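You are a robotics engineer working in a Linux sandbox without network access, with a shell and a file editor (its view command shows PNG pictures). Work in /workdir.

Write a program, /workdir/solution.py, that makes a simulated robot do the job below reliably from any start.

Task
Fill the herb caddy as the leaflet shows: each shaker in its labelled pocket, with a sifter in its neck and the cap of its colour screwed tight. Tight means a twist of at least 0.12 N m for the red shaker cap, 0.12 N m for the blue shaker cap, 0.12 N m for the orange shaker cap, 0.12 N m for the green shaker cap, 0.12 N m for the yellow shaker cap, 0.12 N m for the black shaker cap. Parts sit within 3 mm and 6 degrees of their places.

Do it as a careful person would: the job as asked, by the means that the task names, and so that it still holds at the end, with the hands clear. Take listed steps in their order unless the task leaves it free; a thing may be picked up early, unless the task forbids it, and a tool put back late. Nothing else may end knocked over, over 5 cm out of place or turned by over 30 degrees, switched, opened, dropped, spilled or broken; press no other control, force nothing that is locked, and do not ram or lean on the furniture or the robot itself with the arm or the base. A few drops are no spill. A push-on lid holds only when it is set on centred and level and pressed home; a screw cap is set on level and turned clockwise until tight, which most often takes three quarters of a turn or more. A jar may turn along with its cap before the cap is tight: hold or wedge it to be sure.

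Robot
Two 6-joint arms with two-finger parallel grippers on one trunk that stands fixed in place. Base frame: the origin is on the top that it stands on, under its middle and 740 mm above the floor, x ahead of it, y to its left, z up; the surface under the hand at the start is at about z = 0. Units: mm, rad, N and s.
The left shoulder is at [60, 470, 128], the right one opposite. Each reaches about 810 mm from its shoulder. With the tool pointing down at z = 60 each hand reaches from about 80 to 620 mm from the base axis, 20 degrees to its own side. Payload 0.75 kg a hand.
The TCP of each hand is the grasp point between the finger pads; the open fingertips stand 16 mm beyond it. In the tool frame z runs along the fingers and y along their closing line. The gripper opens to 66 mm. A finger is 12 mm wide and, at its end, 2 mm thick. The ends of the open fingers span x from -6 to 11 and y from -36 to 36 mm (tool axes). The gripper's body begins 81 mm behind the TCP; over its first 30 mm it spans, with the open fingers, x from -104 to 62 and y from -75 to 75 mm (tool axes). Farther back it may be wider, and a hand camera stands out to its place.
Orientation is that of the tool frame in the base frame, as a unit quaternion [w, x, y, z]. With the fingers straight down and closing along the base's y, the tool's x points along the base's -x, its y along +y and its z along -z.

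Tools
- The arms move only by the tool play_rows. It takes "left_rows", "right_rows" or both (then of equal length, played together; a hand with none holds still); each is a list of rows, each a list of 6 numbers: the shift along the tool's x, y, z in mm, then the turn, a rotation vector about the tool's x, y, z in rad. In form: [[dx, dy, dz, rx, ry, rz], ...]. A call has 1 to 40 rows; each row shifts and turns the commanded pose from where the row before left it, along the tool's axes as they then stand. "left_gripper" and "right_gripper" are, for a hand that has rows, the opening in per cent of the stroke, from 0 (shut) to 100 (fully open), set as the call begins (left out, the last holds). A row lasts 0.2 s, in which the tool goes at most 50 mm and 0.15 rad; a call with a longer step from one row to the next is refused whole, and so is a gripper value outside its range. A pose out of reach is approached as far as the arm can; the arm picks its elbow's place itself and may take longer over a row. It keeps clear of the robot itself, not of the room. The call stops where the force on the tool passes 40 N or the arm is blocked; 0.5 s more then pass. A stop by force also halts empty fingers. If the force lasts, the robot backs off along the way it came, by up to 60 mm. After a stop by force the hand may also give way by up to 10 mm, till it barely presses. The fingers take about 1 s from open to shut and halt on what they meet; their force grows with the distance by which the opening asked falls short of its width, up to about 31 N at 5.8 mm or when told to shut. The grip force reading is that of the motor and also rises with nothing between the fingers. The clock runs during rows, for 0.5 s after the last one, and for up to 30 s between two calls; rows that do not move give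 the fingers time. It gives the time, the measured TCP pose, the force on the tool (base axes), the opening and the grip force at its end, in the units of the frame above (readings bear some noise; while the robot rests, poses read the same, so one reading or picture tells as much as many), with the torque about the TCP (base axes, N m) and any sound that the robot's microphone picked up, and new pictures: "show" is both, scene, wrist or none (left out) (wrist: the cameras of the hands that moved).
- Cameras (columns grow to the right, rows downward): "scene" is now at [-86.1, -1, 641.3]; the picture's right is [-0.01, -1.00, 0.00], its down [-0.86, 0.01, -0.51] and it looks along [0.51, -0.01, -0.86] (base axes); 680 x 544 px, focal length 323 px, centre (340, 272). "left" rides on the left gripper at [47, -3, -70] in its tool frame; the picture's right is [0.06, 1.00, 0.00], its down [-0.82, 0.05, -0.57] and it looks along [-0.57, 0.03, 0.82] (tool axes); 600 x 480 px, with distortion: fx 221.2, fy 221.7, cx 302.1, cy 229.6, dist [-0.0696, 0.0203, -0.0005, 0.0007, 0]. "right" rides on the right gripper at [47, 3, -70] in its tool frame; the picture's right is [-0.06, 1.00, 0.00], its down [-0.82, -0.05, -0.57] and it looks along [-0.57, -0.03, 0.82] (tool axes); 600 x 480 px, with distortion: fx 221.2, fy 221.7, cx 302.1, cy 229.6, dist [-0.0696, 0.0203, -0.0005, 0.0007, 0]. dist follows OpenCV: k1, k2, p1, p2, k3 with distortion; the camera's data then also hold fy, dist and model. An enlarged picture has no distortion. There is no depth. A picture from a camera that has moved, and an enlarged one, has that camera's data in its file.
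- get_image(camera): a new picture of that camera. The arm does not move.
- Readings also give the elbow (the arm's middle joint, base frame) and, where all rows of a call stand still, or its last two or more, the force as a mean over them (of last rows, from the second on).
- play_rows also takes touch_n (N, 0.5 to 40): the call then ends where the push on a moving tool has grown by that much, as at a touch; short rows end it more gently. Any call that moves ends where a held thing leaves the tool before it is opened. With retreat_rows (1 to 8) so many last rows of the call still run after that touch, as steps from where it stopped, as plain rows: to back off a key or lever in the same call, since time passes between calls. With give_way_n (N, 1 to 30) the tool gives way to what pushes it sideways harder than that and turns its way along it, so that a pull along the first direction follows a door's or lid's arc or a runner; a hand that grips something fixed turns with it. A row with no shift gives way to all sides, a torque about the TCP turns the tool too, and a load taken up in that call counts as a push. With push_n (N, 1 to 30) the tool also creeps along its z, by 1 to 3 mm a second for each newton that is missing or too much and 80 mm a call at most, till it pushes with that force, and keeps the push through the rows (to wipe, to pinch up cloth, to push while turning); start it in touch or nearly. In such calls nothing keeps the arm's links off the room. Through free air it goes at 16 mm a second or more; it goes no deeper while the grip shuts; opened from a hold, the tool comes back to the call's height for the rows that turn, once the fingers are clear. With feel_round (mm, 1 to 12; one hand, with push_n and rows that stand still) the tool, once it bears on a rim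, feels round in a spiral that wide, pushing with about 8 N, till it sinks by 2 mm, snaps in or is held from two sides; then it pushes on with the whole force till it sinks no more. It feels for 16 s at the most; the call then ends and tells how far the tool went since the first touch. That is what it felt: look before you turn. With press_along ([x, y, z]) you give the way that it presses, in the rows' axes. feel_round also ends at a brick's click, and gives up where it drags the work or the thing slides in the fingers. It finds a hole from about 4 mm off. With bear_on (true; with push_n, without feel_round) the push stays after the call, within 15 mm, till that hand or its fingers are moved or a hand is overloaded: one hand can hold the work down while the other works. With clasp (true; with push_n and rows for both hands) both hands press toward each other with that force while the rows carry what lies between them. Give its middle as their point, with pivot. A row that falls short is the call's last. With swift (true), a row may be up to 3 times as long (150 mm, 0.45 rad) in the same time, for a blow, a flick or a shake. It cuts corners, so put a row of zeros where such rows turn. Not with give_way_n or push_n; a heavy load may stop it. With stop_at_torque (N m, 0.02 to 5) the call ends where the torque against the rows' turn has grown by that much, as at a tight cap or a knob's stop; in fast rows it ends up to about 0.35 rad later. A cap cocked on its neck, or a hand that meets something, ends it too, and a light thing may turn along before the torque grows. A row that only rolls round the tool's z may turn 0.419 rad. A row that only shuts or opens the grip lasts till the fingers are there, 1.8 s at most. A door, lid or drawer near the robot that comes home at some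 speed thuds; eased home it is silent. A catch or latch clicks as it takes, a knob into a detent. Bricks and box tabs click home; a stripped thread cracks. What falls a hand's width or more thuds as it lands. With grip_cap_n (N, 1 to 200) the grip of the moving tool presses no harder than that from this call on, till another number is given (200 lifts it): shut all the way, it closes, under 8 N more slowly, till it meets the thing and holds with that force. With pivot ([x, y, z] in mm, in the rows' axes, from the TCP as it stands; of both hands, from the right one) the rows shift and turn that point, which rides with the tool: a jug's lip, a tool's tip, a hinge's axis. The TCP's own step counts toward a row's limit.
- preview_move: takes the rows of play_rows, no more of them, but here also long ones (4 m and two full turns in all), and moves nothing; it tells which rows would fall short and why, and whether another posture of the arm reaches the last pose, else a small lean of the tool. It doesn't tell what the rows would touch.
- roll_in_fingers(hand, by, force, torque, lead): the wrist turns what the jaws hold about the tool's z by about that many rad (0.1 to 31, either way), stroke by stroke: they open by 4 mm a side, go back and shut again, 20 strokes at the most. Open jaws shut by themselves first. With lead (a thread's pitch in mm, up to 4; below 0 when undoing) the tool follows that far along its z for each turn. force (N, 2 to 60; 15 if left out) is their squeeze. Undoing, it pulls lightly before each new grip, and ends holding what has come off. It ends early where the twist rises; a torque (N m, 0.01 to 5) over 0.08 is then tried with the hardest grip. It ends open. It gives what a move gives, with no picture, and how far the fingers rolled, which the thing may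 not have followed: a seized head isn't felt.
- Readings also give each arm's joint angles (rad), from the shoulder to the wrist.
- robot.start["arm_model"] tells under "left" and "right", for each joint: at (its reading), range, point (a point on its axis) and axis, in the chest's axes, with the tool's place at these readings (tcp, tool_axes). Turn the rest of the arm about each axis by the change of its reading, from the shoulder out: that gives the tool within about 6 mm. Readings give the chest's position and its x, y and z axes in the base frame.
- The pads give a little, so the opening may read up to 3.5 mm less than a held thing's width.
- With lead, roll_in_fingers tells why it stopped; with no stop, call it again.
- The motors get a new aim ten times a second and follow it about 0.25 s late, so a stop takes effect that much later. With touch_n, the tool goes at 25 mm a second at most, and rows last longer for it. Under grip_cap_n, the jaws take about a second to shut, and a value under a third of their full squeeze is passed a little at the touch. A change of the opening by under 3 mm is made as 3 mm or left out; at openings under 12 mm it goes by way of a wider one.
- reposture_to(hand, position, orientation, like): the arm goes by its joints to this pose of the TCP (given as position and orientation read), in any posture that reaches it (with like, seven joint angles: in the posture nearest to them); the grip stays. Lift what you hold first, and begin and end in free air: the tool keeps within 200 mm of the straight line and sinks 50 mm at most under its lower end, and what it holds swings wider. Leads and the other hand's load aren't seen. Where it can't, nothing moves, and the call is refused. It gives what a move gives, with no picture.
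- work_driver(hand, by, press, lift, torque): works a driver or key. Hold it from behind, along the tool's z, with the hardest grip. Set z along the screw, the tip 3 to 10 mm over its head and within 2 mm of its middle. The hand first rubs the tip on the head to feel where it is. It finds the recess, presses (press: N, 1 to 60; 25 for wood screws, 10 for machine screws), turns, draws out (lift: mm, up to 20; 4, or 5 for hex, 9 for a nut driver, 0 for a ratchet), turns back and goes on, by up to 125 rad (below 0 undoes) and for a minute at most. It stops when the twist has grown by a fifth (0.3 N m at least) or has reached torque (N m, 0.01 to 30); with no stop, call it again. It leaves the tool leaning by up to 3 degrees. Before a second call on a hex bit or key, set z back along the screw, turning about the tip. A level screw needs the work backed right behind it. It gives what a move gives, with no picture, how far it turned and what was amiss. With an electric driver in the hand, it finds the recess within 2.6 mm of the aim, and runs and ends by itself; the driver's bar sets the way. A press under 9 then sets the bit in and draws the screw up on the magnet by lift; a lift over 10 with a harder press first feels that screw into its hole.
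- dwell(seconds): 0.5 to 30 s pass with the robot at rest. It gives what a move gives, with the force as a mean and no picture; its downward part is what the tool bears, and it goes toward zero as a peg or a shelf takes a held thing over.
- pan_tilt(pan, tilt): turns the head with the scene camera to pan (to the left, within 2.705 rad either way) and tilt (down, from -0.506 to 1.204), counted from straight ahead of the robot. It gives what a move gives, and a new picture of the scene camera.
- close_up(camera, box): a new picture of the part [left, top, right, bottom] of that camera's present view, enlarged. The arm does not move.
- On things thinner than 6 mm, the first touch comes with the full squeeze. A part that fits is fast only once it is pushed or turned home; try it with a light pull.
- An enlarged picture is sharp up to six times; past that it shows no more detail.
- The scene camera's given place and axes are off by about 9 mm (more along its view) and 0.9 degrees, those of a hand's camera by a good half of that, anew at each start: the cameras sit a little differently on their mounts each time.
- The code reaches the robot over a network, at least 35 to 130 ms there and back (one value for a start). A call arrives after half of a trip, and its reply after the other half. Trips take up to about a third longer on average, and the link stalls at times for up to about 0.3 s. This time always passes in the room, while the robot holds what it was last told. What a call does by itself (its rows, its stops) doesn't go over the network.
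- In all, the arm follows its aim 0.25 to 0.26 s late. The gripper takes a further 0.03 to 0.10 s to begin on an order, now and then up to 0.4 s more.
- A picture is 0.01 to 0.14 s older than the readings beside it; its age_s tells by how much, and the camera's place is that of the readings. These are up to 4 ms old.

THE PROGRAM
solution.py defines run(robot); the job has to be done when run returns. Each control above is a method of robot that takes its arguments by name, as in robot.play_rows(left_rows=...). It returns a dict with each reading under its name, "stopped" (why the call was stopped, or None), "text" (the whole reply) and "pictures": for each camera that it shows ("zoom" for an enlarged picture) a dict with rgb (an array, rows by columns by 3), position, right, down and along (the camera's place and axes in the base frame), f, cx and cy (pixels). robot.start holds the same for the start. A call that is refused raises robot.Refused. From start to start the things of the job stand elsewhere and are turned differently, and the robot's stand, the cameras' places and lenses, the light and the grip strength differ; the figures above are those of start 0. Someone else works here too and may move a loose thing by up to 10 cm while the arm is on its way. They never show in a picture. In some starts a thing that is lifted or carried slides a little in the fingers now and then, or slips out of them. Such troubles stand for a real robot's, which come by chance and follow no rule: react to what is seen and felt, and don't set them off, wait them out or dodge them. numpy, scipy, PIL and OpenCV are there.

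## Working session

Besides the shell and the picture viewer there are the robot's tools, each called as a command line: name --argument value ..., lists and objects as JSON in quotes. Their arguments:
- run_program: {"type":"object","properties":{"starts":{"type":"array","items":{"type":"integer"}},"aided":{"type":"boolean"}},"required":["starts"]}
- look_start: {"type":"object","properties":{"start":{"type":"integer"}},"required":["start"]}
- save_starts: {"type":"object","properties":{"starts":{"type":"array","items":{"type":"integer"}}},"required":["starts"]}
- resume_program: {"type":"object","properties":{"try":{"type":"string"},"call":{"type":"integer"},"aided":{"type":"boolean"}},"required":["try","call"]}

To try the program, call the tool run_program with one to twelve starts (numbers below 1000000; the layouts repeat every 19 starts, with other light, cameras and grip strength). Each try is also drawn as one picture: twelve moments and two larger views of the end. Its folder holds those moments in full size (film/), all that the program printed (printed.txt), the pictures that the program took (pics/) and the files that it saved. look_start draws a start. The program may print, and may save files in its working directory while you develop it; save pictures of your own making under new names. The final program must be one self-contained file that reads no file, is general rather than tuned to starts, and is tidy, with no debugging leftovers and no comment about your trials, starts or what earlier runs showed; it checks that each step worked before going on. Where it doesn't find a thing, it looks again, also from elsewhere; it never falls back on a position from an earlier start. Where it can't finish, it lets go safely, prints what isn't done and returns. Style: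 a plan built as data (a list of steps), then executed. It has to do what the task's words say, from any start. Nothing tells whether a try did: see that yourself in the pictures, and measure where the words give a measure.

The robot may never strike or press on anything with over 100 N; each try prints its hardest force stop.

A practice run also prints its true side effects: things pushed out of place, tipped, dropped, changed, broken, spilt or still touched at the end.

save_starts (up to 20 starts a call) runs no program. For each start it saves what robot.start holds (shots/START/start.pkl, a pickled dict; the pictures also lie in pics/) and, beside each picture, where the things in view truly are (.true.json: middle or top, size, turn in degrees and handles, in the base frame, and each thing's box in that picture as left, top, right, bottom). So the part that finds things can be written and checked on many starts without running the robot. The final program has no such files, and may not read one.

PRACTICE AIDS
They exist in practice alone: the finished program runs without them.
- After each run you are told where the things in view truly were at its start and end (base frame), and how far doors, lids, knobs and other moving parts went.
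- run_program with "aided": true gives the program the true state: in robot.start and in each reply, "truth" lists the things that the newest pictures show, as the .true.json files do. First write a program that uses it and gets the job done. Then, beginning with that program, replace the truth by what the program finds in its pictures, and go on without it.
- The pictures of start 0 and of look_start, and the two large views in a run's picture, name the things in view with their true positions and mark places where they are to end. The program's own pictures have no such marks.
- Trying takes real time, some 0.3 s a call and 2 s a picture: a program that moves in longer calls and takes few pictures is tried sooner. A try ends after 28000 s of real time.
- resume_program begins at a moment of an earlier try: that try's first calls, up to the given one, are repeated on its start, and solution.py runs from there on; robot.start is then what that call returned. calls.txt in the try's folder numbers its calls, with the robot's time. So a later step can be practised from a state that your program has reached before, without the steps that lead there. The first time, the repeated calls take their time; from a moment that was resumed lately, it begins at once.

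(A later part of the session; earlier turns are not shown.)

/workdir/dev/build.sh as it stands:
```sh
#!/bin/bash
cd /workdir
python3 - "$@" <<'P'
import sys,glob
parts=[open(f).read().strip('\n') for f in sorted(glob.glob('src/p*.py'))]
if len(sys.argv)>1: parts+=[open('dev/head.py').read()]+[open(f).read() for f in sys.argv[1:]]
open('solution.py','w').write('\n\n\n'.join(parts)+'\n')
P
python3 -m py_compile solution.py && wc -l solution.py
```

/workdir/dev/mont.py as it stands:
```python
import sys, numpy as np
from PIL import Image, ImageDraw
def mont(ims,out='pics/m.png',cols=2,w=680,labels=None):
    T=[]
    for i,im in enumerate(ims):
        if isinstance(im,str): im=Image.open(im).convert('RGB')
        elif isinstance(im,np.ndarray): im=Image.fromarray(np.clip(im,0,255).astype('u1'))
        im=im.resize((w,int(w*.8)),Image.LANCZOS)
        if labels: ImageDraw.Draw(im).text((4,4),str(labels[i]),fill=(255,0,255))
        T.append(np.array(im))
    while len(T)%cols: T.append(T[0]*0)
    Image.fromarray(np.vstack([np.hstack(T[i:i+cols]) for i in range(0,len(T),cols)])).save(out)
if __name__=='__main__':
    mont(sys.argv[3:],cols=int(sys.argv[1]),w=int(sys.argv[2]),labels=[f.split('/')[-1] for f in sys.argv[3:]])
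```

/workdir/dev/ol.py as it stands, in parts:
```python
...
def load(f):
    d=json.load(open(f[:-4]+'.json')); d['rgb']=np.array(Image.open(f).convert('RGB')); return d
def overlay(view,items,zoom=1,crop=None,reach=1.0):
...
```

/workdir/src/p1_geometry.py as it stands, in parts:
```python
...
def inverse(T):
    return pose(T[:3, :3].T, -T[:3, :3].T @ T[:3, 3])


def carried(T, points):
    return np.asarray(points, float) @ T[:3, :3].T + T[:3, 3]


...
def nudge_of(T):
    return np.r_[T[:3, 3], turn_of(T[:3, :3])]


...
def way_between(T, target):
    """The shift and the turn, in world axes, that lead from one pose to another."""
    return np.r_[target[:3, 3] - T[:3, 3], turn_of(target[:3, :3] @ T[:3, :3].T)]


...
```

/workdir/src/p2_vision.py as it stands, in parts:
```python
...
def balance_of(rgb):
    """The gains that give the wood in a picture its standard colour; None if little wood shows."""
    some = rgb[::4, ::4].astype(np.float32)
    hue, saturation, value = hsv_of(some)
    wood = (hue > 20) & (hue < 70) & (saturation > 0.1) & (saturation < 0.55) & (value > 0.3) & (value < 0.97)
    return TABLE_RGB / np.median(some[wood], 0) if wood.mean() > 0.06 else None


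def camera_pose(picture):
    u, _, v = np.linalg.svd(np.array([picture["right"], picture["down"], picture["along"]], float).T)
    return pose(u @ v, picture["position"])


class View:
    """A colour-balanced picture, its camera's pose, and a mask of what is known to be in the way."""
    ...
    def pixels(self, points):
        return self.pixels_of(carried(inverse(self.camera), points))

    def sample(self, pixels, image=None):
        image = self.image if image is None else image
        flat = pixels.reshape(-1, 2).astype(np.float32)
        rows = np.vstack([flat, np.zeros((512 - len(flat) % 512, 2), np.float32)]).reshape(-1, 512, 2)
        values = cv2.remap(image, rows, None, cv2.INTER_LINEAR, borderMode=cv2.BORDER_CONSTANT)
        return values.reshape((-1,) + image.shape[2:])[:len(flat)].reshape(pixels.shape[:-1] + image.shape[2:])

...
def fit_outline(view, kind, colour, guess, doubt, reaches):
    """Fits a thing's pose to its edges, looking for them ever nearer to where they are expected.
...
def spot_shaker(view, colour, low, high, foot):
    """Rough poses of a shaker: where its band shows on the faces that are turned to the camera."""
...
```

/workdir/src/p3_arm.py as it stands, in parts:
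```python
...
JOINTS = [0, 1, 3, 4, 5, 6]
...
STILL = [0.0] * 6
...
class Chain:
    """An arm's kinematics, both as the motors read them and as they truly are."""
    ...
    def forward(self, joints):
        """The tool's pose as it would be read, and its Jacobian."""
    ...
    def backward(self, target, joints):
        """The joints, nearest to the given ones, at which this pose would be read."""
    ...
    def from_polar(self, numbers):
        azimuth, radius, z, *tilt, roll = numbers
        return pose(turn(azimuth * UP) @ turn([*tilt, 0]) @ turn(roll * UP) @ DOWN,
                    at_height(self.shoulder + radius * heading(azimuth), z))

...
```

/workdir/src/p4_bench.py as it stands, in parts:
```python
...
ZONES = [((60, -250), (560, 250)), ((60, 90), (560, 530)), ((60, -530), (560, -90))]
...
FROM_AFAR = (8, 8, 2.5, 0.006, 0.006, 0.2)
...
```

View /workdir/pics/m.png

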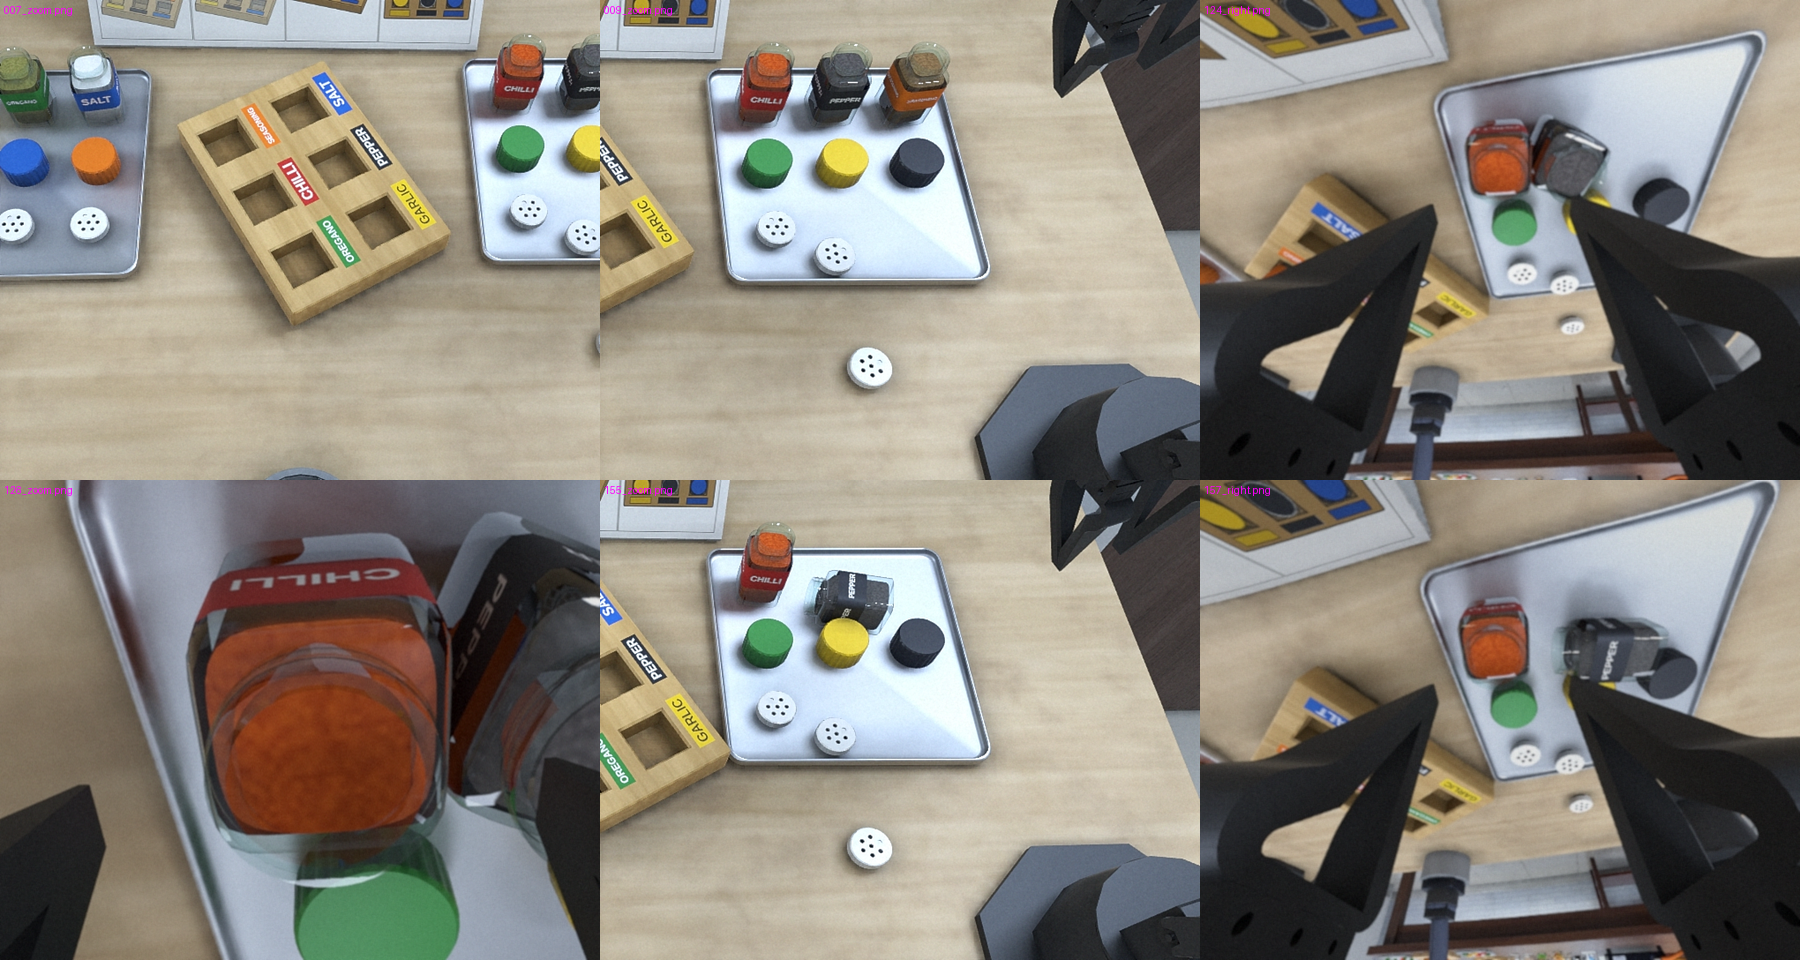

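```bash
cd /workdir && cat > dev/t16.py <<'E'
from ol import *
run=sys.argv[1]; n=int(sys.argv[2]); col=sys.argv[3]
d=pickle.load(open(f'runs/{run}/state_01.pkl','rb')); lev=d['own']['levelling']
ims=[]
for i,z in enumerate(ZONES):
    p=load(f'runs/{run}/pics/{n+i:03d}_zoom.png'); g=balance_of(p['rgb']); v=View(p,lev@camera_pose(p),g)
    R=spot_shaker(v,col,*z,2.0)
    F=[fit_outline(v,'shaker',col,r,FROM_AFAR,(5,4,3,2,1.2,.8)) for r in R]
    print(i,g,[(r[:2,3],round(f.seen,2),f.count) for r,f in zip(R,F)])
    if F:
        b=max(F,key=clarity); ims.append(overlay(v,[('shaker',col,b.pose)],crop=1.3))
        print('   band',v.sample(v.pixels(carried(b.pose,[[-21,0,30],[-21,10,48],[0,21,30],[0,-21,30],[21,0,30]]))))
mont(ims,cols=3,w=550)
E
python3 dev/t16.py 026_start12 7 black
```

```text
0 [1.08 1.   0.9 ] [(array([423., 242.]), np.float64(0.14), 15), (array([423., 233.]), np.float64(0.21), 22), (array([417., 245.]), np.float64(0.23), 25), (array([426., 227.]), np.float64(0.12), 13), (array([426., 218.]), np.float64(0.17), 20), (array([408., 245.]), np.float64(0.17), 20), (array([414., 239.]), np.float64(0.16), 17), (array([420., 197.]), np.float64(0.17), 19)]
   band [[93.92 97.39 94.25]
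 [81.05 84.   82.12]
 [82.8  81.   74.7 ]
 [43.43 75.2  47.52]
 [35.96 78.01 39.95]]
1 [1.06 0.98 0.87] [(array([132., 498.]), 0.0, 0), (array([126., 501.]), 0.0, 0), (array([135., 507.]), 0.0, 0), (array([135., 492.]), np.float64(0.06), 7), (array([123., 507.]), 0.0, 0), (array([126., 492.]), 0.0, 0), (array([138., 501.]), np.float64(0.03), 4), (array([129., 510.]), 0.0, 0)]
   band [[ 87.6   91.52  90.95]
 [ 85.07  88.31  91.45]
 [ 89.1   91.16  93.17]
 [211.52 189.72 151.68]
 [206.65 182.58 146.13]]
2 [1.05 0.96 0.83] [(array([ 444., -308.]), np.float64(0.41), 44), (array([ 450., -311.]), np.float64(0.3), 36), (array([ 465., -314.]), np.float64(0.24), 25), (array([ 468., -320.]), np.float64(0.24), 25), (array([ 459., -317.]), np.float64(0.21), 22), (array([ 462., -323.]), np.float64(0.16), 17), (array([ 468., -329.]), np.float64(0.18), 19), (array([ 459., -308.]), np.float64(0.22), 24)]
   band [[118.   114.63 101.46]
 [ 35.58  34.    32.77]
 [ 27.13  25.99  26.  ]
 [ 68.99  66.85  58.19]
 [ 46.88  41.1   34.99]]
```

View /workdir/pics/m.png

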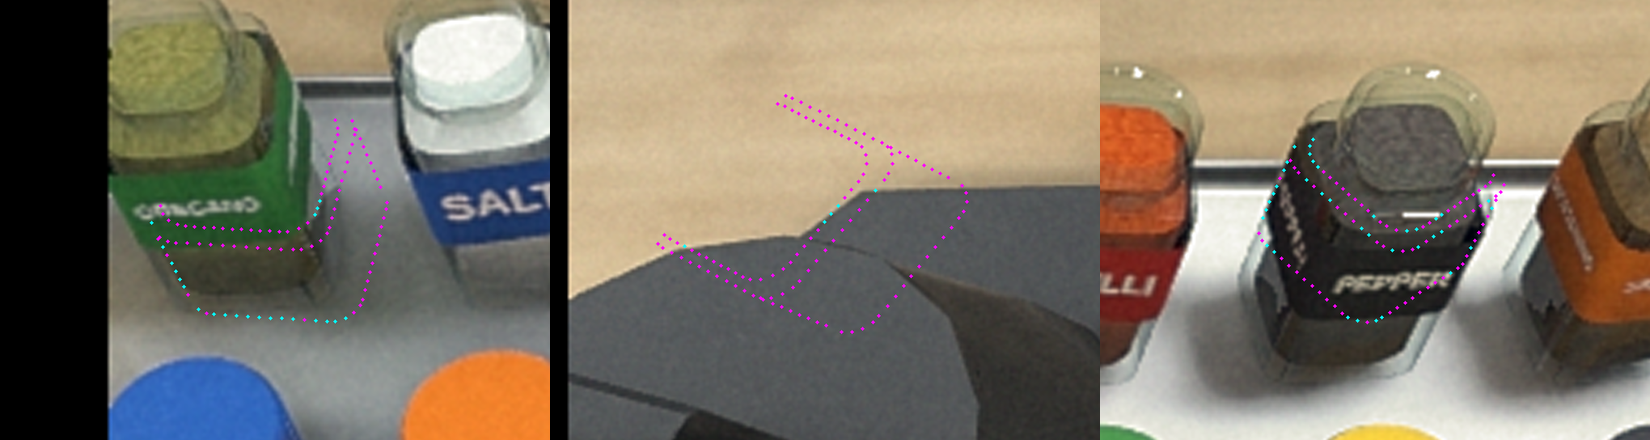

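```bash
cd /workdir && grep -n "stop_at_torque" runs/026_start9/calls.txt | cut -c1-200 | tail -3; sed -n '499,510p' runs/026_start9/calls.txt | cut -c1-330; head -5 runs/026_start9/calls.txt | cut -c1-200; cat dev/e9.py
```

```text
499 763.7 s get_image
500 763.8 s close_up
501 763.9 s close_up
502 764.0 s close_up
503 772.3 s play_rows
504 772.4 s get_image
505 772.5 s close_up
506 773.5 s play_rows
507 774.4 s play_rows
508 775.4 s play_rows
509 776.4 s play_rows
510 777.1 s play_rows
1 0.9 s reposture_to
2 4.8 s play_rows
3 5.6 s reposture_to
4 8.6 s play_rows
5 8.6 s get_image
def run(robot):
    robot=begin(robot); job=Job(robot); rng=np.random.default_rng(1)
    a=job.arms[0]; job.park(job.arms[1])
    for r,az,roll in ((330,0.5,0),(430,0.9,1.5),(515,1.0,-0.3),(550,0.8,2)):
        p=at_height(a.chain.shoulder+r*heading(az),125)
        T=pointing_down(p,az+roll)
        a.travel(shifted(T,20*UP),150)
        a.move(T,speed=10)
        for k in range(22):
            step=rng.choice([-1,0,1],6)*rng.uniform(0.002,0.012,6)
            step=step+0.3*(a.chain.joints_for(T,a.joints)-a.joints)*(step!=0)
            a.follow([a.joints+step])
        for k in range(3): a.rows([STILL])
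```

```bash
cd /workdir && sed -n '454,463p' runs/026_start9/calls.txt; cat > dev/e11.py <<'E'
def run(robot):
    def show(tag):
        r=robot.get_image(camera='right'); 
        print(tag,r['time'],[(t['name'][:6],t['centre'],t['yaw'],t['tilt']) for t in r['truth'] if t['name'] in('chilli shaker','red shaker cap','oregano shaker')])
    def go(rows,**o):
        r=robot.play_rows(right_rows=rows,**o); print('   ',r['right_position'],r['right_joint angles'][6],r['right_wrist_force'],r['right_moment'],r['right_opening'],r['stopped']); return r
    show('start')
    q=-2.82
    for k in range(11):
        go([[0,0,0,0,0,0.1]]*5+[STILL],stop_at_torque=0.1); show('t%d'%k)
    go([[0,0,-2,0,0,0],STILL]); show('relax')
    go([STILL],right_gripper=83); show('open')
    go([[0,0,-14,0,0,0]]*2+[STILL]); show('up')
E
dev/build.sh dev/e11.py
```

```text
454 683.4 s play_rows
455 684.7 s play_rows
456 684.8 s close_up
457 697.2 s play_rows
458 701.8 s play_rows
459 702.8 s play_rows
460 703.7 s play_rows
461 704.9 s play_rows
462 705.0 s get_image
463 705.1 s close_up
1719 solution.py
```

resume_program --try "026_start9" --call 456 --aided true

```text
start 9: the program crashed; ended at 685 s after 1 calls; force stops 0; side effects: hs chilli cap is still touched; picture: runs/027_start9/film.png
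truly, at the start (base frame, mm): bamboo herb caddy middle [323.0, -7.0, 17.0], turned 180.0 degrees; garlic shaker middle [405.0, 384.0, 41.0], turned -95.0 degrees; white sifter middle [259.0, 385.0, 11.0], turned -90.0 degrees; oregano shaker middle [405.0, 312.0, 41.0], turned -86.0 degrees; white sifter middle [259.0, 313.0, 11.0], turned -90.0 degrees; salt shaker middle [405.0, 240.0, 41.0], turned -82.0 degrees; white sifter middle [259.0, 241.0, 11.0], turned -90.0 degrees; chilli shaker middle [394.0, -178.0, 41.0], turned -95.0 degrees; white sifter middle [248.0, -178.0, 11.0], turned -90.0 degrees; pepper shaker middle [394.0, -250.0, 41.0], turned -86.0 degrees; white sifter middle [255.0, -313.0, 11.0], turned -167.0 degrees; seasoning shaker middle [394.0, -322.0, 41.0], turned -82.0 degrees; white sifter middle [97.0, -298.0, 7.0], turned 28.0 degrees; red shaker cap middle [332.0, 385.0, 15.0], turned -90.0 degrees; blue shaker cap middle [332.0, 313.0, 15.0], turned -90.0 degrees; orange shaker cap middle [332.0, 241.0, 15.0], turned -90.0 degrees
truly, at the end (base frame, mm): bamboo herb caddy middle [313.0, 5.0, 17.0], turned 177.0 degrees; garlic shaker middle [391.0, 32.0, 49.0], turned -3.0 degrees; white sifter middle [391.0, 32.0, 87.0], turned -45.0 degrees; oregano shaker middle [386.0, -50.0, 49.0], turned 176.0 degrees; white sifter middle [315.0, 36.0, 87.0], turned 30.0 degrees; salt shaker middle [239.0, 41.0, 49.0], turned 87.0 degrees; white sifter middle [239.0, 40.0, 87.0], turned 135.0 degrees; chilli shaker middle [310.0, -44.0, 49.0], turned 177.0 degrees; white sifter middle [234.0, -41.0, 87.0], turned -1.0 degrees; pepper shaker middle [315.0, 36.0, 49.0], turned -4.0 degrees; seasoning shaker middle [234.0, -41.0, 49.0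], turned -4.0 degrees; white sifter middle [386.0, -49.0, 87.0], turned -90.0 degrees; red shaker cap middle [311.0, -44.0, 92.0], turned -98.0 degrees; blue shaker cap middle [332.0, 313.0, 15.0], turned -90.0 degrees; orange shaker cap middle [234.0, -41.0, 86.0], turned -147.0 degrees; green shaker cap middle [321.0, -178.0, 15.0], turned -90.0 degrees
Traceback (most recent call last):
  File "solution.py", line 1712, in run
    show('start')
    ~~~~^^^^^^^^^
  File "solution.py", line 1709, in show
    print(tag,r['time'],[(t['name'][:6],t['centre'],t['yaw'],t['tilt']) for t in r['truth'] if t['name'] in('chilli shaker','red shaker cap','oregano shaker')])
              ~^^^^^^^^
KeyError: 'time'
```

```bash
cd /workdir && sed -i "s/print(tag,r\['time'\],/print(tag,/" dev/e11.py && dev/build.sh dev/e11.py
```

```text
1719 solution.py
```

resume_program --try "026_start9" --call 456 --aided true

```text
start 9: the program ran to its end; ended at 709 s after 29 calls; force stops 0; side effects: none; picture: runs/028_start9/film.png
truly, at the start (base frame, mm): bamboo herb caddy middle [323.0, -7.0, 17.0], turned 180.0 degrees; garlic shaker middle [405.0, 384.0, 41.0], turned -95.0 degrees; white sifter middle [259.0, 385.0, 11.0], turned -90.0 degrees; oregano shaker middle [405.0, 312.0, 41.0], turned -86.0 degrees; white sifter middle [259.0, 313.0, 11.0], turned -90.0 degrees; salt shaker middle [405.0, 240.0, 41.0], turned -82.0 degrees; white sifter middle [259.0, 241.0, 11.0], turned -90.0 degrees; chilli shaker middle [394.0, -178.0, 41.0], turned -95.0 degrees; white sifter middle [248.0, -178.0, 11.0], turned -90.0 degrees; pepper shaker middle [394.0, -250.0, 41.0], turned -86.0 degrees; white sifter middle [255.0, -313.0, 11.0], turned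 -167.0 degrees; seasoning shaker middle [394.0, -322.0, 41.0], turned -82.0 degrees; white sifter middle [97.0, -298.0, 7.0], turned 28.0 degrees; red shaker cap middle [332.0, 385.0, 15.0], turned -90.0 degrees; blue shaker cap middle [332.0, 313.0, 15.0], turned -90.0 degrees; orange shaker cap middle [332.0, 241.0, 15.0], turned -90.0 degrees
truly, at the end (base frame, mm): bamboo herb caddy middle [313.0, 4.0, 17.0], turned 176.0 degrees; garlic shaker middle [391.0, 31.0, 49.0], turned -3.0 degrees; white sifter middle [391.0, 31.0, 87.0], turned -46.0 degrees; oregano shaker middle [385.0, -51.0, 49.0], turned 176.0 degrees; white sifter middle [315.0, 35.0, 87.0], turned 30.0 degrees; salt shaker middle [238.0, 40.0, 49.0], turned 86.0 degrees; white sifter middle [238.0, 40.0, 87.0], turned 134.0 degrees; chilli shaker middle [309.0, -46.0, 49.0], turned 175.0 degrees; pepper shaker middle [314.0, 35.0, 49.0], turned -4.0 degrees; seasoning shaker middle [234.0, -41.0, 49.0], turned -5.0 degrees; white sifter middle [385.0, -50.0, 87.0], turned -90.0 degrees; red shaker cap middle [309.0, -46.0, 88.0], turned -52.0 degrees; blue shaker cap middle [332.0, 313.0, 15.0], turned -90.0 degrees; orange shaker cap middle [234.0, -41.0, 86.0], turned -147.0 degrees; green shaker cap middle [321.0, -178.0, 15.0], turned -90.0 degrees; yellow shaker cap middle [321.0, -250.0, 15.0], turned -90.0 degrees
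egan', [386.0, -50.0, 49.0], 176.0, 0), ('chilli', [310.0, -44.0, 50.0], 174.0, 2), ('red sh', [310.0, -42.0, 92.0], 177.0, 3)]
    [311.4, -43.4, 102.7] -0.829 [1.1, 2.1, -3.5] [0.5, -0.46, -0.02] 41.8 None
t3 [('oregan', [386.0, -50.0, 49.0], 176.0, 0), ('chilli', [311.0, -45.0, 50.0], 175.0, 2), ('red sh', [312.0, -44.0, 92.0], 148.0, 2)]
    [312.0, -45.6, 101.7] -0.332 [7.8, 11.5, 0.8] [0.01, -0.01, 0.02] 41.8 None
t4 [('oregan', [386.0, -50.0, 49.0], 176.0, 0), ('chilli', [311.0, -46.0, 50.0], 176.0, 2), ('red sh', [312.0, -46.0, 91.0], 120.0, 2)]
    [311.3, -45.3, 101.5] 0.169 [5.1, 6.9, -1.6] [0.11, -0.15, 0.04] 41.8 None
t5 [('oregan', [386.0, -50.0, 49.0], 176.0, 0), ('chilli', [310.0, -46.0, 50.0], 176.0, 1), ('red sh', [311.0, -46.0, 91.0], 91.0, 1)]
    [310.4, -45.1, 101.5] 0.672 [0.3, 1.4, -2.8] [0.24, -0.16, 0.01] 41.8 None
t6 [('oregan', [386.0, -50.0, 49.0], 176.0, 0), ('chilli', [310.0, -45.0, 50.0], 176.0, 1), ('red sh', [310.0, -45.0, 91.0], 62.0, 1)]
    [309.6, -43.7, 101.4] 1.169 [-0.2, -0.1, -3.8] [0.4, -0.24, 0.02] 41.7 None
t7 [('oregan', [386.0, -50.0, 49.0], 176.0, 0), ('chilli', [309.0, -45.0, 50.0], 176.0, 2), ('red sh', [309.0, -43.0, 91.0], 34.0, 2)]
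    [309.2, -43.4, 101.7] 1.665 [3.8, 6.3, -2.8] [0.2, -0.13, 0.06] 41.7 None
t8 [('oregan', [385.0, -50.0, 49.0], 176.0, 0), ('chilli', [309.0, -45.0, 51.0], 177.0, 3), ('red sh', [309.0, -42.0, 91.0], 6.0, 3)]
    [310.4, -43.7, 101.7] 2.168 [4.4, 6.1, -0.4] [0.19, -0.21, 0.09] 41.7 None
t9 [('oregan', [385.0, -51.0, 49.0], 176.0, 0), ('chilli', [309.0, -45.0, 51.0], 176.0, 3), ('red sh', [310.0, -43.0, 91.0], -23.0, 3)]
    [311.6, -44.5, 101.8] 2.667 [6.1, 9.6, -0.2] [0.01, -0.21, 0.03] 41.7 None
t10 [('oregan', [385.0, -51.0, 49.0], 176.0, 0), ('chilli', [310.0, -45.0, 51.0], 176.0, 3), ('red sh', [312.0, -43.0, 91.0], -51.0, 4)]
    [311.7, -45.0, 101.9] 2.667 [2.0, 2.2, -4.9] [0.29, -0.37, 0.02] 41.7 None
relax [('oregan', [385.0, -51.0, 49.0], 176.0, 0), ('chilli', [310.0, -45.0, 51.0], 176.0, 3), ('red sh', [312.0, -44.0, 91.0], -51.0, 3)]
    [311.7, -45.0, 102.1] 2.667 [-2.6, -3.7, -1.6] [0.15, -0.12, -0.02] 54.7 None
open [('oregan', [385.0, -51.0, 49.0], 176.0, 0), ('chilli', [309.0, -46.0, 49.0], 175.0, 0), ('red sh', [309.0, -46.0, 88.0], -52.0, 0)]
    [310.4, -46.5, 123.8] 2.683 [-1.1, -1.2, -4.0] [0.16, -0.14, 0.0] 54.7 None
up [('oregan', [385.0, -51.0, 49.0], 176.0, 0), ('chilli', [309.0, -46.0, 49.0], 175.0, 0), ('red sh', [309.0, -46.0, 88.0], -52.0, 0)]
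```

```bash
cd /workdir && cat runs/028_start9/printed.txt | cut -c1-230
```

```text
start [('oregan', [386.0, -50.0, 49.0], 176.0, 0), ('chilli', [310.0, -44.0, 49.0], 177.0, 1), ('red sh', [311.0, -44.0, 92.0], -98.0, 1)]
    [309.7, -44.5, 102.4] -2.33 [0.3, -0.4, -0.6] [0.19, -0.14, 0.01] 41.8 None
t0 [('oregan', [386.0, -50.0, 49.0], 176.0, 0), ('chilli', [310.0, -45.0, 49.0], 173.0, 1), ('red sh', [310.0, -44.0, 92.0], -126.0, 1)]
    [309.6, -43.1, 102.6] -1.829 [3.9, 7.0, 0.1] [0.24, -0.08, 0.01] 41.8 None
t1 [('oregan', [386.0, -50.0, 49.0], 176.0, 0), ('chilli', [310.0, -44.0, 50.0], 173.0, 2), ('red sh', [310.0, -43.0, 92.0], -155.0, 2)]
    [309.7, -42.2, 102.5] -1.332 [7.0, 13.5, 1.4] [0.23, -0.06, 0.06] 41.8 None
t2 [('oregan', [386.0, -50.0, 49.0], 176.0, 0), ('chilli', [310.0, -44.0, 50.0], 174.0, 2), ('red sh', [310.0, -42.0, 92.0], 177.0, 3)]
    [311.4, -43.4, 102.7] -0.829 [1.1, 2.1, -3.5] [0.5, -0.46, -0.02] 41.8 None
t3 [('oregan', [386.0, -50.0, 49.0], 176.0, 0), ('chilli', [311.0, -45.0, 50.0], 175.0, 2), ('red sh', [312.0, -44.0, 92.0], 148.0, 2)]
    [312.0, -45.6, 101.7] -0.332 [7.8, 11.5, 0.8] [0.01, -0.01, 0.02] 41.8 None
t4 [('oregan', [386.0, -50.0, 49.0], 176.0, 0), ('chilli', [311.0, -46.0, 50.0], 176.0, 2), ('red sh', [312.0, -46.0, 91.0], 120.0, 2)]
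    [311.3, -45.3, 101.5] 0.169 [5.1, 6.9, -1.6] [0.11, -0.15, 0.04] 41.8 None
t5 [('oregan', [386.0, -50.0, 49.0], 176.0, 0), ('chilli', [310.0, -46.0, 50.0], 176.0, 1), ('red sh', [311.0, -46.0, 91.0], 91.0, 1)]
    [310.4, -45.1, 101.5] 0.672 [0.3, 1.4, -2.8] [0.24, -0.16, 0.01] 41.8 None
t6 [('oregan', [386.0, -50.0, 49.0], 176.0, 0), ('chilli', [310.0, -45.0, 50.0], 176.0, 1), ('red sh', [310.0, -45.0, 91.0], 62.0, 1)]
    [309.6, -43.7, 101.4] 1.169 [-0.2, -0.1, -3.8] [0.4, -0.24, 0.02] 41.7 None
t7 [('oregan', [386.0, -50.0, 49.0], 176.0, 0), ('chilli', [309.0, -45.0, 50.0], 176.0, 2), ('red sh', [309.0, -43.0, 91.0], 34.0, 2)]
    [309.2, -43.4, 101.7] 1.665 [3.8, 6.3, -2.8] [0.2, -0.13, 0.06] 41.7 None
t8 [('oregan', [385.0, -50.0, 49.0], 176.0, 0), ('chilli', [309.0, -45.0, 51.0], 177.0, 3), ('red sh', [309.0, -42.0, 91.0], 6.0, 3)]
    [310.4, -43.7, 101.7] 2.168 [4.4, 6.1, -0.4] [0.19, -0.21, 0.09] 41.7 None
t9 [('oregan', [385.0, -51.0, 49.0], 176.0, 0), ('chilli', [309.0, -45.0, 51.0], 176.0, 3), ('red sh', [310.0, -43.0, 91.0], -23.0, 3)]
    [311.6, -44.5, 101.8] 2.667 [6.1, 9.6, -0.2] [0.01, -0.21, 0.03] 41.7 None
t10 [('oregan', [385.0, -51.0, 49.0], 176.0, 0), ('chilli', [310.0, -45.0, 51.0], 176.0, 3), ('red sh', [312.0, -43.0, 91.0], -51.0, 4)]
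    [311.7, -45.0, 101.9] 2.667 [2.0, 2.2, -4.9] [0.29, -0.37, 0.02] 41.7 None
relax [('oregan', [385.0, -51.0, 49.0], 176.0, 0), ('chilli', [310.0, -45.0, 51.0], 176.0, 3), ('red sh', [312.0, -44.0, 91.0], -51.0, 3)]
    [311.7, -45.0, 102.1] 2.667 [-2.6, -3.7, -1.6] [0.15, -0.12, -0.02] 54.7 None
open [('oregan', [385.0, -51.0, 49.0], 176.0, 0), ('chilli', [309.0, -46.0, 49.0], 175.0, 0), ('red sh', [309.0, -46.0, 88.0], -52.0, 0)]
    [310.4, -46.5, 123.8] 2.683 [-1.1, -1.2, -4.0] [0.16, -0.14, 0.0] 54.7 None
up [('oregan', [385.0, -51.0, 49.0], 176.0, 0), ('chilli', [309.0, -46.0, 49.0], 175.0, 0), ('red sh', [309.0, -46.0, 88.0], -52.0, 0)]
```

```bash
cd /workdir && cat > dev/e11.py <<'E'
def run(robot):
    f=open('/workdir/runs/026_start9/joints.pkl','rb'); L={}
    while True:
        try: d=pickle.load(f); L[d['n']]=d
        except EOFError: break
    st=pickle.load(open('/workdir/runs/026_start9/state_16.pkl','rb'))['start']; chain=Chain(st,'right')
    def show(tag):
        r=robot.get_image(camera='right'); 
        print(tag,[(t['name'][:6],t['centre'],t['yaw'],t['tilt']) for t in r['truth'] if t['name'] in('chilli shaker','red shaker cap','oregano shaker')])
    def go(rows,**o):
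        r=robot.play_rows(right_rows=[[float(x) for x in w] for w in rows],**o); print('   ',r['right_position'],r['right_joint angles'][6],r['right_wrist_force'],r['right_moment'],r['right_opening'],r['stopped']); return r
    go([[0,0,0,0,0,0.1]]*38+[STILL],stop_at_torque=0.1); show('457')
    go([[0,0,0,0,0,(2.85-0.972)/19]]*19+[STILL],stop_at_torque=0.1); show('458')
    step=nudge_of(inverse(chain.forward(L[458]['aim'])[0])@chain.forward(L[459]['aim'])[0]); print(step*[1,1,1,57,57,57])
    go([step,STILL]); show('relax')
    go([STILL],right_gripper=82.87878787878788); show('open')
    step=nudge_of(inverse(chain.forward(L[459]['aim'])[0])@chain.forward(L[461]['aim'])[0]); print(step*[1,1,1,57,57,57])
    go([step/2,step/2,STILL]); show('up')
E
dev/build.sh dev/e11.py; cp runs/026_start9/joints.pkl /tmp/j.pkl; ls -la runs/026_start9/state_16.pkl
```

```text
1724 solution.py
-rw-r--r-- 1 agent agent 6547140 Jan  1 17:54 runs/026_start9/state_16.pkl
```

resume_program --try "026_start9" --call 456 --aided true

```text
start 9: the program ran to its end; ended at 706 s after 10 calls; force stops 0; side effects: none; picture: runs/029_start9/film.png
truly, at the start (base frame, mm): bamboo herb caddy middle [323.0, -7.0, 17.0], turned 180.0 degrees; garlic shaker middle [405.0, 384.0, 41.0], turned -95.0 degrees; white sifter middle [259.0, 385.0, 11.0], turned -90.0 degrees; oregano shaker middle [405.0, 312.0, 41.0], turned -86.0 degrees; white sifter middle [259.0, 313.0, 11.0], turned -90.0 degrees; salt shaker middle [405.0, 240.0, 41.0], turned -82.0 degrees; white sifter middle [259.0, 241.0, 11.0], turned -90.0 degrees; chilli shaker middle [394.0, -178.0, 41.0], turned -95.0 degrees; white sifter middle [248.0, -178.0, 11.0], turned -90.0 degrees; pepper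 shaker middle [394.0, -250.0, 41.0], turned -86.0 degrees; white sifter middle [255.0, -313.0, 11.0], turned -167.0 degrees; seasoning shaker middle [394.0, -322.0, 41.0], turned -82.0 degrees; white sifter middle [97.0, -298.0, 7.0], turned 28.0 degrees; red shaker cap middle [332.0, 385.0, 15.0], turned -90.0 degrees; blue shaker cap middle [332.0, 313.0, 15.0], turned -90.0 degrees; orange shaker cap middle [332.0, 241.0, 15.0], turned -90.0 degrees
truly, at the end (base frame, mm): bamboo herb caddy middle [312.0, 4.0, 17.0], turned 176.0 degrees; garlic shaker middle [391.0, 31.0, 49.0], turned -3.0 degrees; white sifter middle [391.0, 31.0, 87.0], turned -46.0 degrees; oregano shaker middle [385.0, -51.0, 49.0], turned 176.0 degrees; white sifter middle [314.0, 35.0, 87.0], turned 30.0 degrees; salt shaker middle [238.0, 40.0, 49.0], turned 86.0 degrees; white sifter middle [238.0, 40.0, 87.0], turned 134.0 degrees; chilli shaker middle [309.0, -46.0, 49.0], turned 176.0 degrees; pepper shaker middle [314.0, 35.0, 49.0], turned -4.0 degrees; seasoning shaker middle [233.0, -42.0, 49.0], turned -5.0 degrees; white sifter middle [385.0, -50.0, 87.0], turned -90.0 degrees; red shaker cap middle [309.0, -46.0, 88.0], turned -62.0 degrees; blue shaker cap middle [332.0, 313.0, 15.0], turned -90.0 degrees; orange shaker cap middle [233.0, -42.0, 86.0], turned -147.0 degrees; green shaker cap middle [321.0, -178.0, 15.0], turned -90.0 degrees; yellow shaker cap middle [321.0, -250.0, 15.0], turned -90.0 degrees
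    [309.5, -44.8, 100.8] 0.967 [-1.6, -2.5, -5.4] [0.42, -0.27, 0.03] 41.7 None
457 [('oregan', [386.0, -50.0, 49.0], 176.0, 0), ('chilli', [309.0, -45.0, 50.0], 177.0, 1), ('red sh', [309.0, -45.0, 90.0], 46.0, 1)]
    [311.6, -44.8, 101.6] 2.847 [4.4, 6.1, -2.6] [0.24, -0.13, 0.03] 41.7 None
458 [('oregan', [385.0, -51.0, 49.0], 176.0, 0), ('chilli', [310.0, -45.0, 51.0], 176.0, 4), ('red sh', [312.0, -44.0, 91.0], -61.0, 4)]
[ 2.4  3.4  0.3 -0.3  0.4 -0.2]
    [311.5, -45.0, 104.3] 2.847 [-5.9, -8.7, -3.3] [0.22, -0.17, -0.01] 41.7 None
relax [('oregan', [385.0, -51.0, 49.0], 176.0, 0), ('chilli', [310.0, -45.0, 54.0], 176.0, 4), ('red sh', [312.0, -44.0, 93.0], -61.0, 4)]
    [311.3, -45.3, 104.4] 2.847 [-2.4, -2.5, -1.2] [0.15, -0.1, -0.02] 54.7 None
open [('oregan', [385.0, -51.0, 49.0], 176.0, 0), ('chilli', [309.0, -46.0, 49.0], 176.0, 0), ('red sh', [309.0, -46.0, 88.0], -62.0, 0)]
[ -0.3  -1.9 -41.4  -0.4   0.9  -0.1]
    [310.9, -45.9, 131.5] 2.848 [0.4, 0.9, -5.8] [0.2, -0.05, -0.02] 54.7 None
up [('oregan', [385.0, -51.0, 49.0], 176.0, 0), ('chilli', [309.0, -46.0, 49.0], 176.0, 0), ('red sh', [309.0, -46.0, 88.0], -62.0, 0)]
```

```bash
cd /workdir && cat > dev/k1.py <<'E'
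from ol import *
st=pickle.load(open('runs/026_start9/state_16.pkl','rb'))['start']
for side in ('right','left'):
    c=Chain(st,side); print(side,c.limits.T,c.shoulder,c.points[1:]-c.points[:-1])
c=Chain(st,'right'); q0=np.array(st['right_joint angles'])[JOINTS]
print('rows: radius; cols: outward lean -80..80')
for z in (20,50,120):
  print('z',z)
  for r in (110,140,170,200,250,300,350,400,450,500,550):
    o=''
    for lean in range(-80,81,10):
        T=c.from_polar([0.8,r,z,0,-np.radians(lean),0]); q=c.backward(T,c.backward(c.from_polar([0.8,r,z,0,0,0]),q0)); e=np.abs(way_between(c.forward(q)[0],T)*[1,1,1,100,100,100]).max()
        o+=' %5s'%('.' if e>1 else '%.1f'%q[4])
    print(r,o)
print(T[:3,2])
for r in (140,170,200):
    q=c.backward(c.from_polar([0.8,r,20,0,0,0]),q0); print(r,q)
for lat in (30,45,60):
    T=c.from_polar([0.8,400,40,np.radians(lat),0,0]); q=c.backward(T,q0); print('side',lat,q,np.abs(way_between(c.forward(q)[0],T)).max())
E
python3 dev/k1.py
```

```text
right [[-3.05 -1.82  0.3  -3.05 -1.83 -3.05]
 [ 3.05  1.22  3.11  3.05  2.2   3.05]] [  60.29 -469.78  128.1 ] [[   0.      0.     48.  ]
 [  55.98   46.22  297.2 ]
 [ 153.75  126.96   14.7 ]
 [  76.97   63.43    7.4 ]
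 [  -1.2    -0.9  -104.7 ]]
left [[-3.05 -1.82  0.3  -3.05 -1.83 -3.05]
 [ 3.05  1.22  3.11  3.05  2.2   3.05]] [ 59.91 470.22 128.1 ] [[   0.      0.     48.  ]
 [ 135.38 -200.35  187.4 ]
 [ 104.76 -154.96   70.8 ]
 [  52.33  -77.48   35.4 ]
 [  -1.1     1.5  -104.7 ]]
rows: radius; cols: outward lean -80..80
z 20
110    1.7   1.6   1.5   1.4   1.3   1.2   1.1   1.0   0.9   0.8   0.8     .     .     .     .     .     .
140    1.8   1.7   1.5   1.4   1.3   1.2   1.1   0.9   0.8   0.7   0.6   0.5     .     .     .     .     .
170    1.9   1.7   1.6   1.5   1.4   1.2   1.1   0.9   0.8   0.6   0.5   0.3     .     .     .     .     .
200    1.9   1.8   1.7   1.5   1.4   1.3   1.1   0.9   0.8   0.6   0.4   0.2  -0.1     .     .     .     .
250    2.1   1.9   1.8   1.6   1.5   1.3   1.2   1.0   0.8   0.6   0.4   0.1  -0.2  -0.6  -1.1  -1.7     .
300      .   2.1   1.9   1.8   1.6   1.4   1.2   1.0   0.8   0.6   0.4   0.1  -0.2  -0.5  -0.9  -1.4     .
350      .     .   2.1   1.9   1.7   1.5   1.3   1.1   0.9   0.7   0.4   0.2  -0.1  -0.5  -0.8  -1.2  -1.6
400      .     .     .   2.1   1.8   1.6   1.4   1.2   1.0   0.7   0.5   0.2  -0.1  -0.4  -0.7  -1.1  -1.4
450      .     .     .     .   2.1   1.8   1.5   1.3   1.1   0.8   0.5   0.3  -0.0  -0.3  -0.6  -0.9  -1.2
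500      .     .     .     .     .   2.1   1.7   1.4   1.2   0.9   0.6   0.4   0.1  -0.2  -0.5  -0.8  -1.1
550      .     .     .     .     .     .     .   1.7   1.3   1.0   0.7   0.5   0.2  -0.1  -0.4  -0.7  -1.0
z 50
110    1.8   1.7   1.6   1.5   1.4   1.3   1.2   1.1   1.1   1.0   1.0   1.0   1.2     .     .     .     .
140    1.8   1.7   1.6   1.5   1.4   1.3   1.2   1.1   1.0   0.9   0.8   0.8   0.8     .     .     .     .
170    1.9   1.8   1.7   1.6   1.5   1.3   1.2   1.1   0.9   0.8   0.7   0.6   0.4     .     .     .     .
200    2.0   1.9   1.8   1.6   1.5   1.4   1.2   1.1   0.9   0.8   0.6   0.4   0.2     .     .     .     .
250    2.1   2.0   1.9   1.7   1.6   1.4   1.3   1.1   0.9   0.7   0.5   0.3   0.1  -0.3  -0.7     .     .
300      .   2.1   2.0   1.8   1.7   1.5   1.3   1.1   0.9   0.7   0.5   0.3  -0.0  -0.3  -0.7  -1.2  -1.7
350      .     .   2.1   2.0   1.8   1.6   1.4   1.2   1.0   0.8   0.5   0.3   0.0  -0.3  -0.7  -1.0  -1.4
400      .     .     .   2.1   1.9   1.7   1.5   1.3   1.0   0.8   0.6   0.3   0.0  -0.3  -0.6  -0.9  -1.3
450      .     .     .     .   2.1   1.9   1.6   1.4   1.1   0.9   0.6   0.4   0.1  -0.2  -0.5  -0.8  -1.1
500      .     .     .     .     .     .   1.8   1.5   1.2   1.0   0.7   0.4   0.2  -0.1  -0.4  -0.7  -1.0
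550      .     .     .     .     .     .     .   1.8   1.4   1.1   0.8   0.5   0.3  -0.0  -0.3  -0.6  -0.9
z 120
110    2.0   1.9   1.9   1.8   1.7   1.6   1.5   1.5   1.4   1.3   1.3   1.2   1.2     .     .     .     .
140    2.1   2.0   1.9   1.8   1.7   1.6   1.5   1.4   1.3   1.2   1.1   1.1   1.0   1.0     .     .     .
170    2.1   2.0   1.9   1.8   1.7   1.6   1.5   1.4   1.3   1.1   1.0   0.9   0.8   0.7   0.6     .     .
200    2.2   2.1   2.0   1.9   1.7   1.6   1.5   1.4   1.2   1.1   0.9   0.8   0.6   0.5   0.3     .     .
250      .   2.2   2.0   1.9   1.8   1.6   1.5   1.3   1.2   1.0   0.8   0.7   0.5   0.2  -0.0  -0.4     .
300      .     .   2.2   2.0   1.9   1.7   1.5   1.4   1.2   1.0   0.8   0.6   0.4   0.1  -0.2  -0.6  -1.0
350      .     .     .   2.1   2.0   1.8   1.6   1.4   1.2   1.0   0.8   0.6   0.3   0.0  -0.3  -0.6  -1.0
400      .     .     .     .   2.1   1.9   1.7   1.5   1.3   1.0   0.8   0.6   0.3   0.0  -0.3  -0.6  -0.9
450      .     .     .     .     .   2.1   1.8   1.6   1.3   1.1   0.9   0.6   0.3   0.1  -0.2  -0.6  -0.9
500      .     .     .     .     .     .   2.0   1.7   1.4   1.2   0.9   0.7   0.4   0.1  -0.2  -0.5  -0.8
550      .     .     .     .     .     .     .     .   1.6   1.3   1.0   0.7   0.5   0.2  -0.1  -0.4  -0.7
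[ 0.69  0.71 -0.17]
140 [ 0.8  -0.46  2.78  0.    0.83 -0.  ]
170 [ 0.8  -0.34  2.69  0.    0.79 -0.  ]
200 [ 0.8  -0.23  2.59  0.    0.78 -0.  ]
side 30 [ 0.55  0.38  1.8   0.56  1.16 -0.52] 2.5579538487363607e-13
side 45 [ 0.46  0.47  1.77  0.76  1.31 -0.7 ] 2.2737367544323206e-13
side 60 [ 0.39  0.59  1.73  0.92  1.48 -0.83] 1.664602677919902e-09
```

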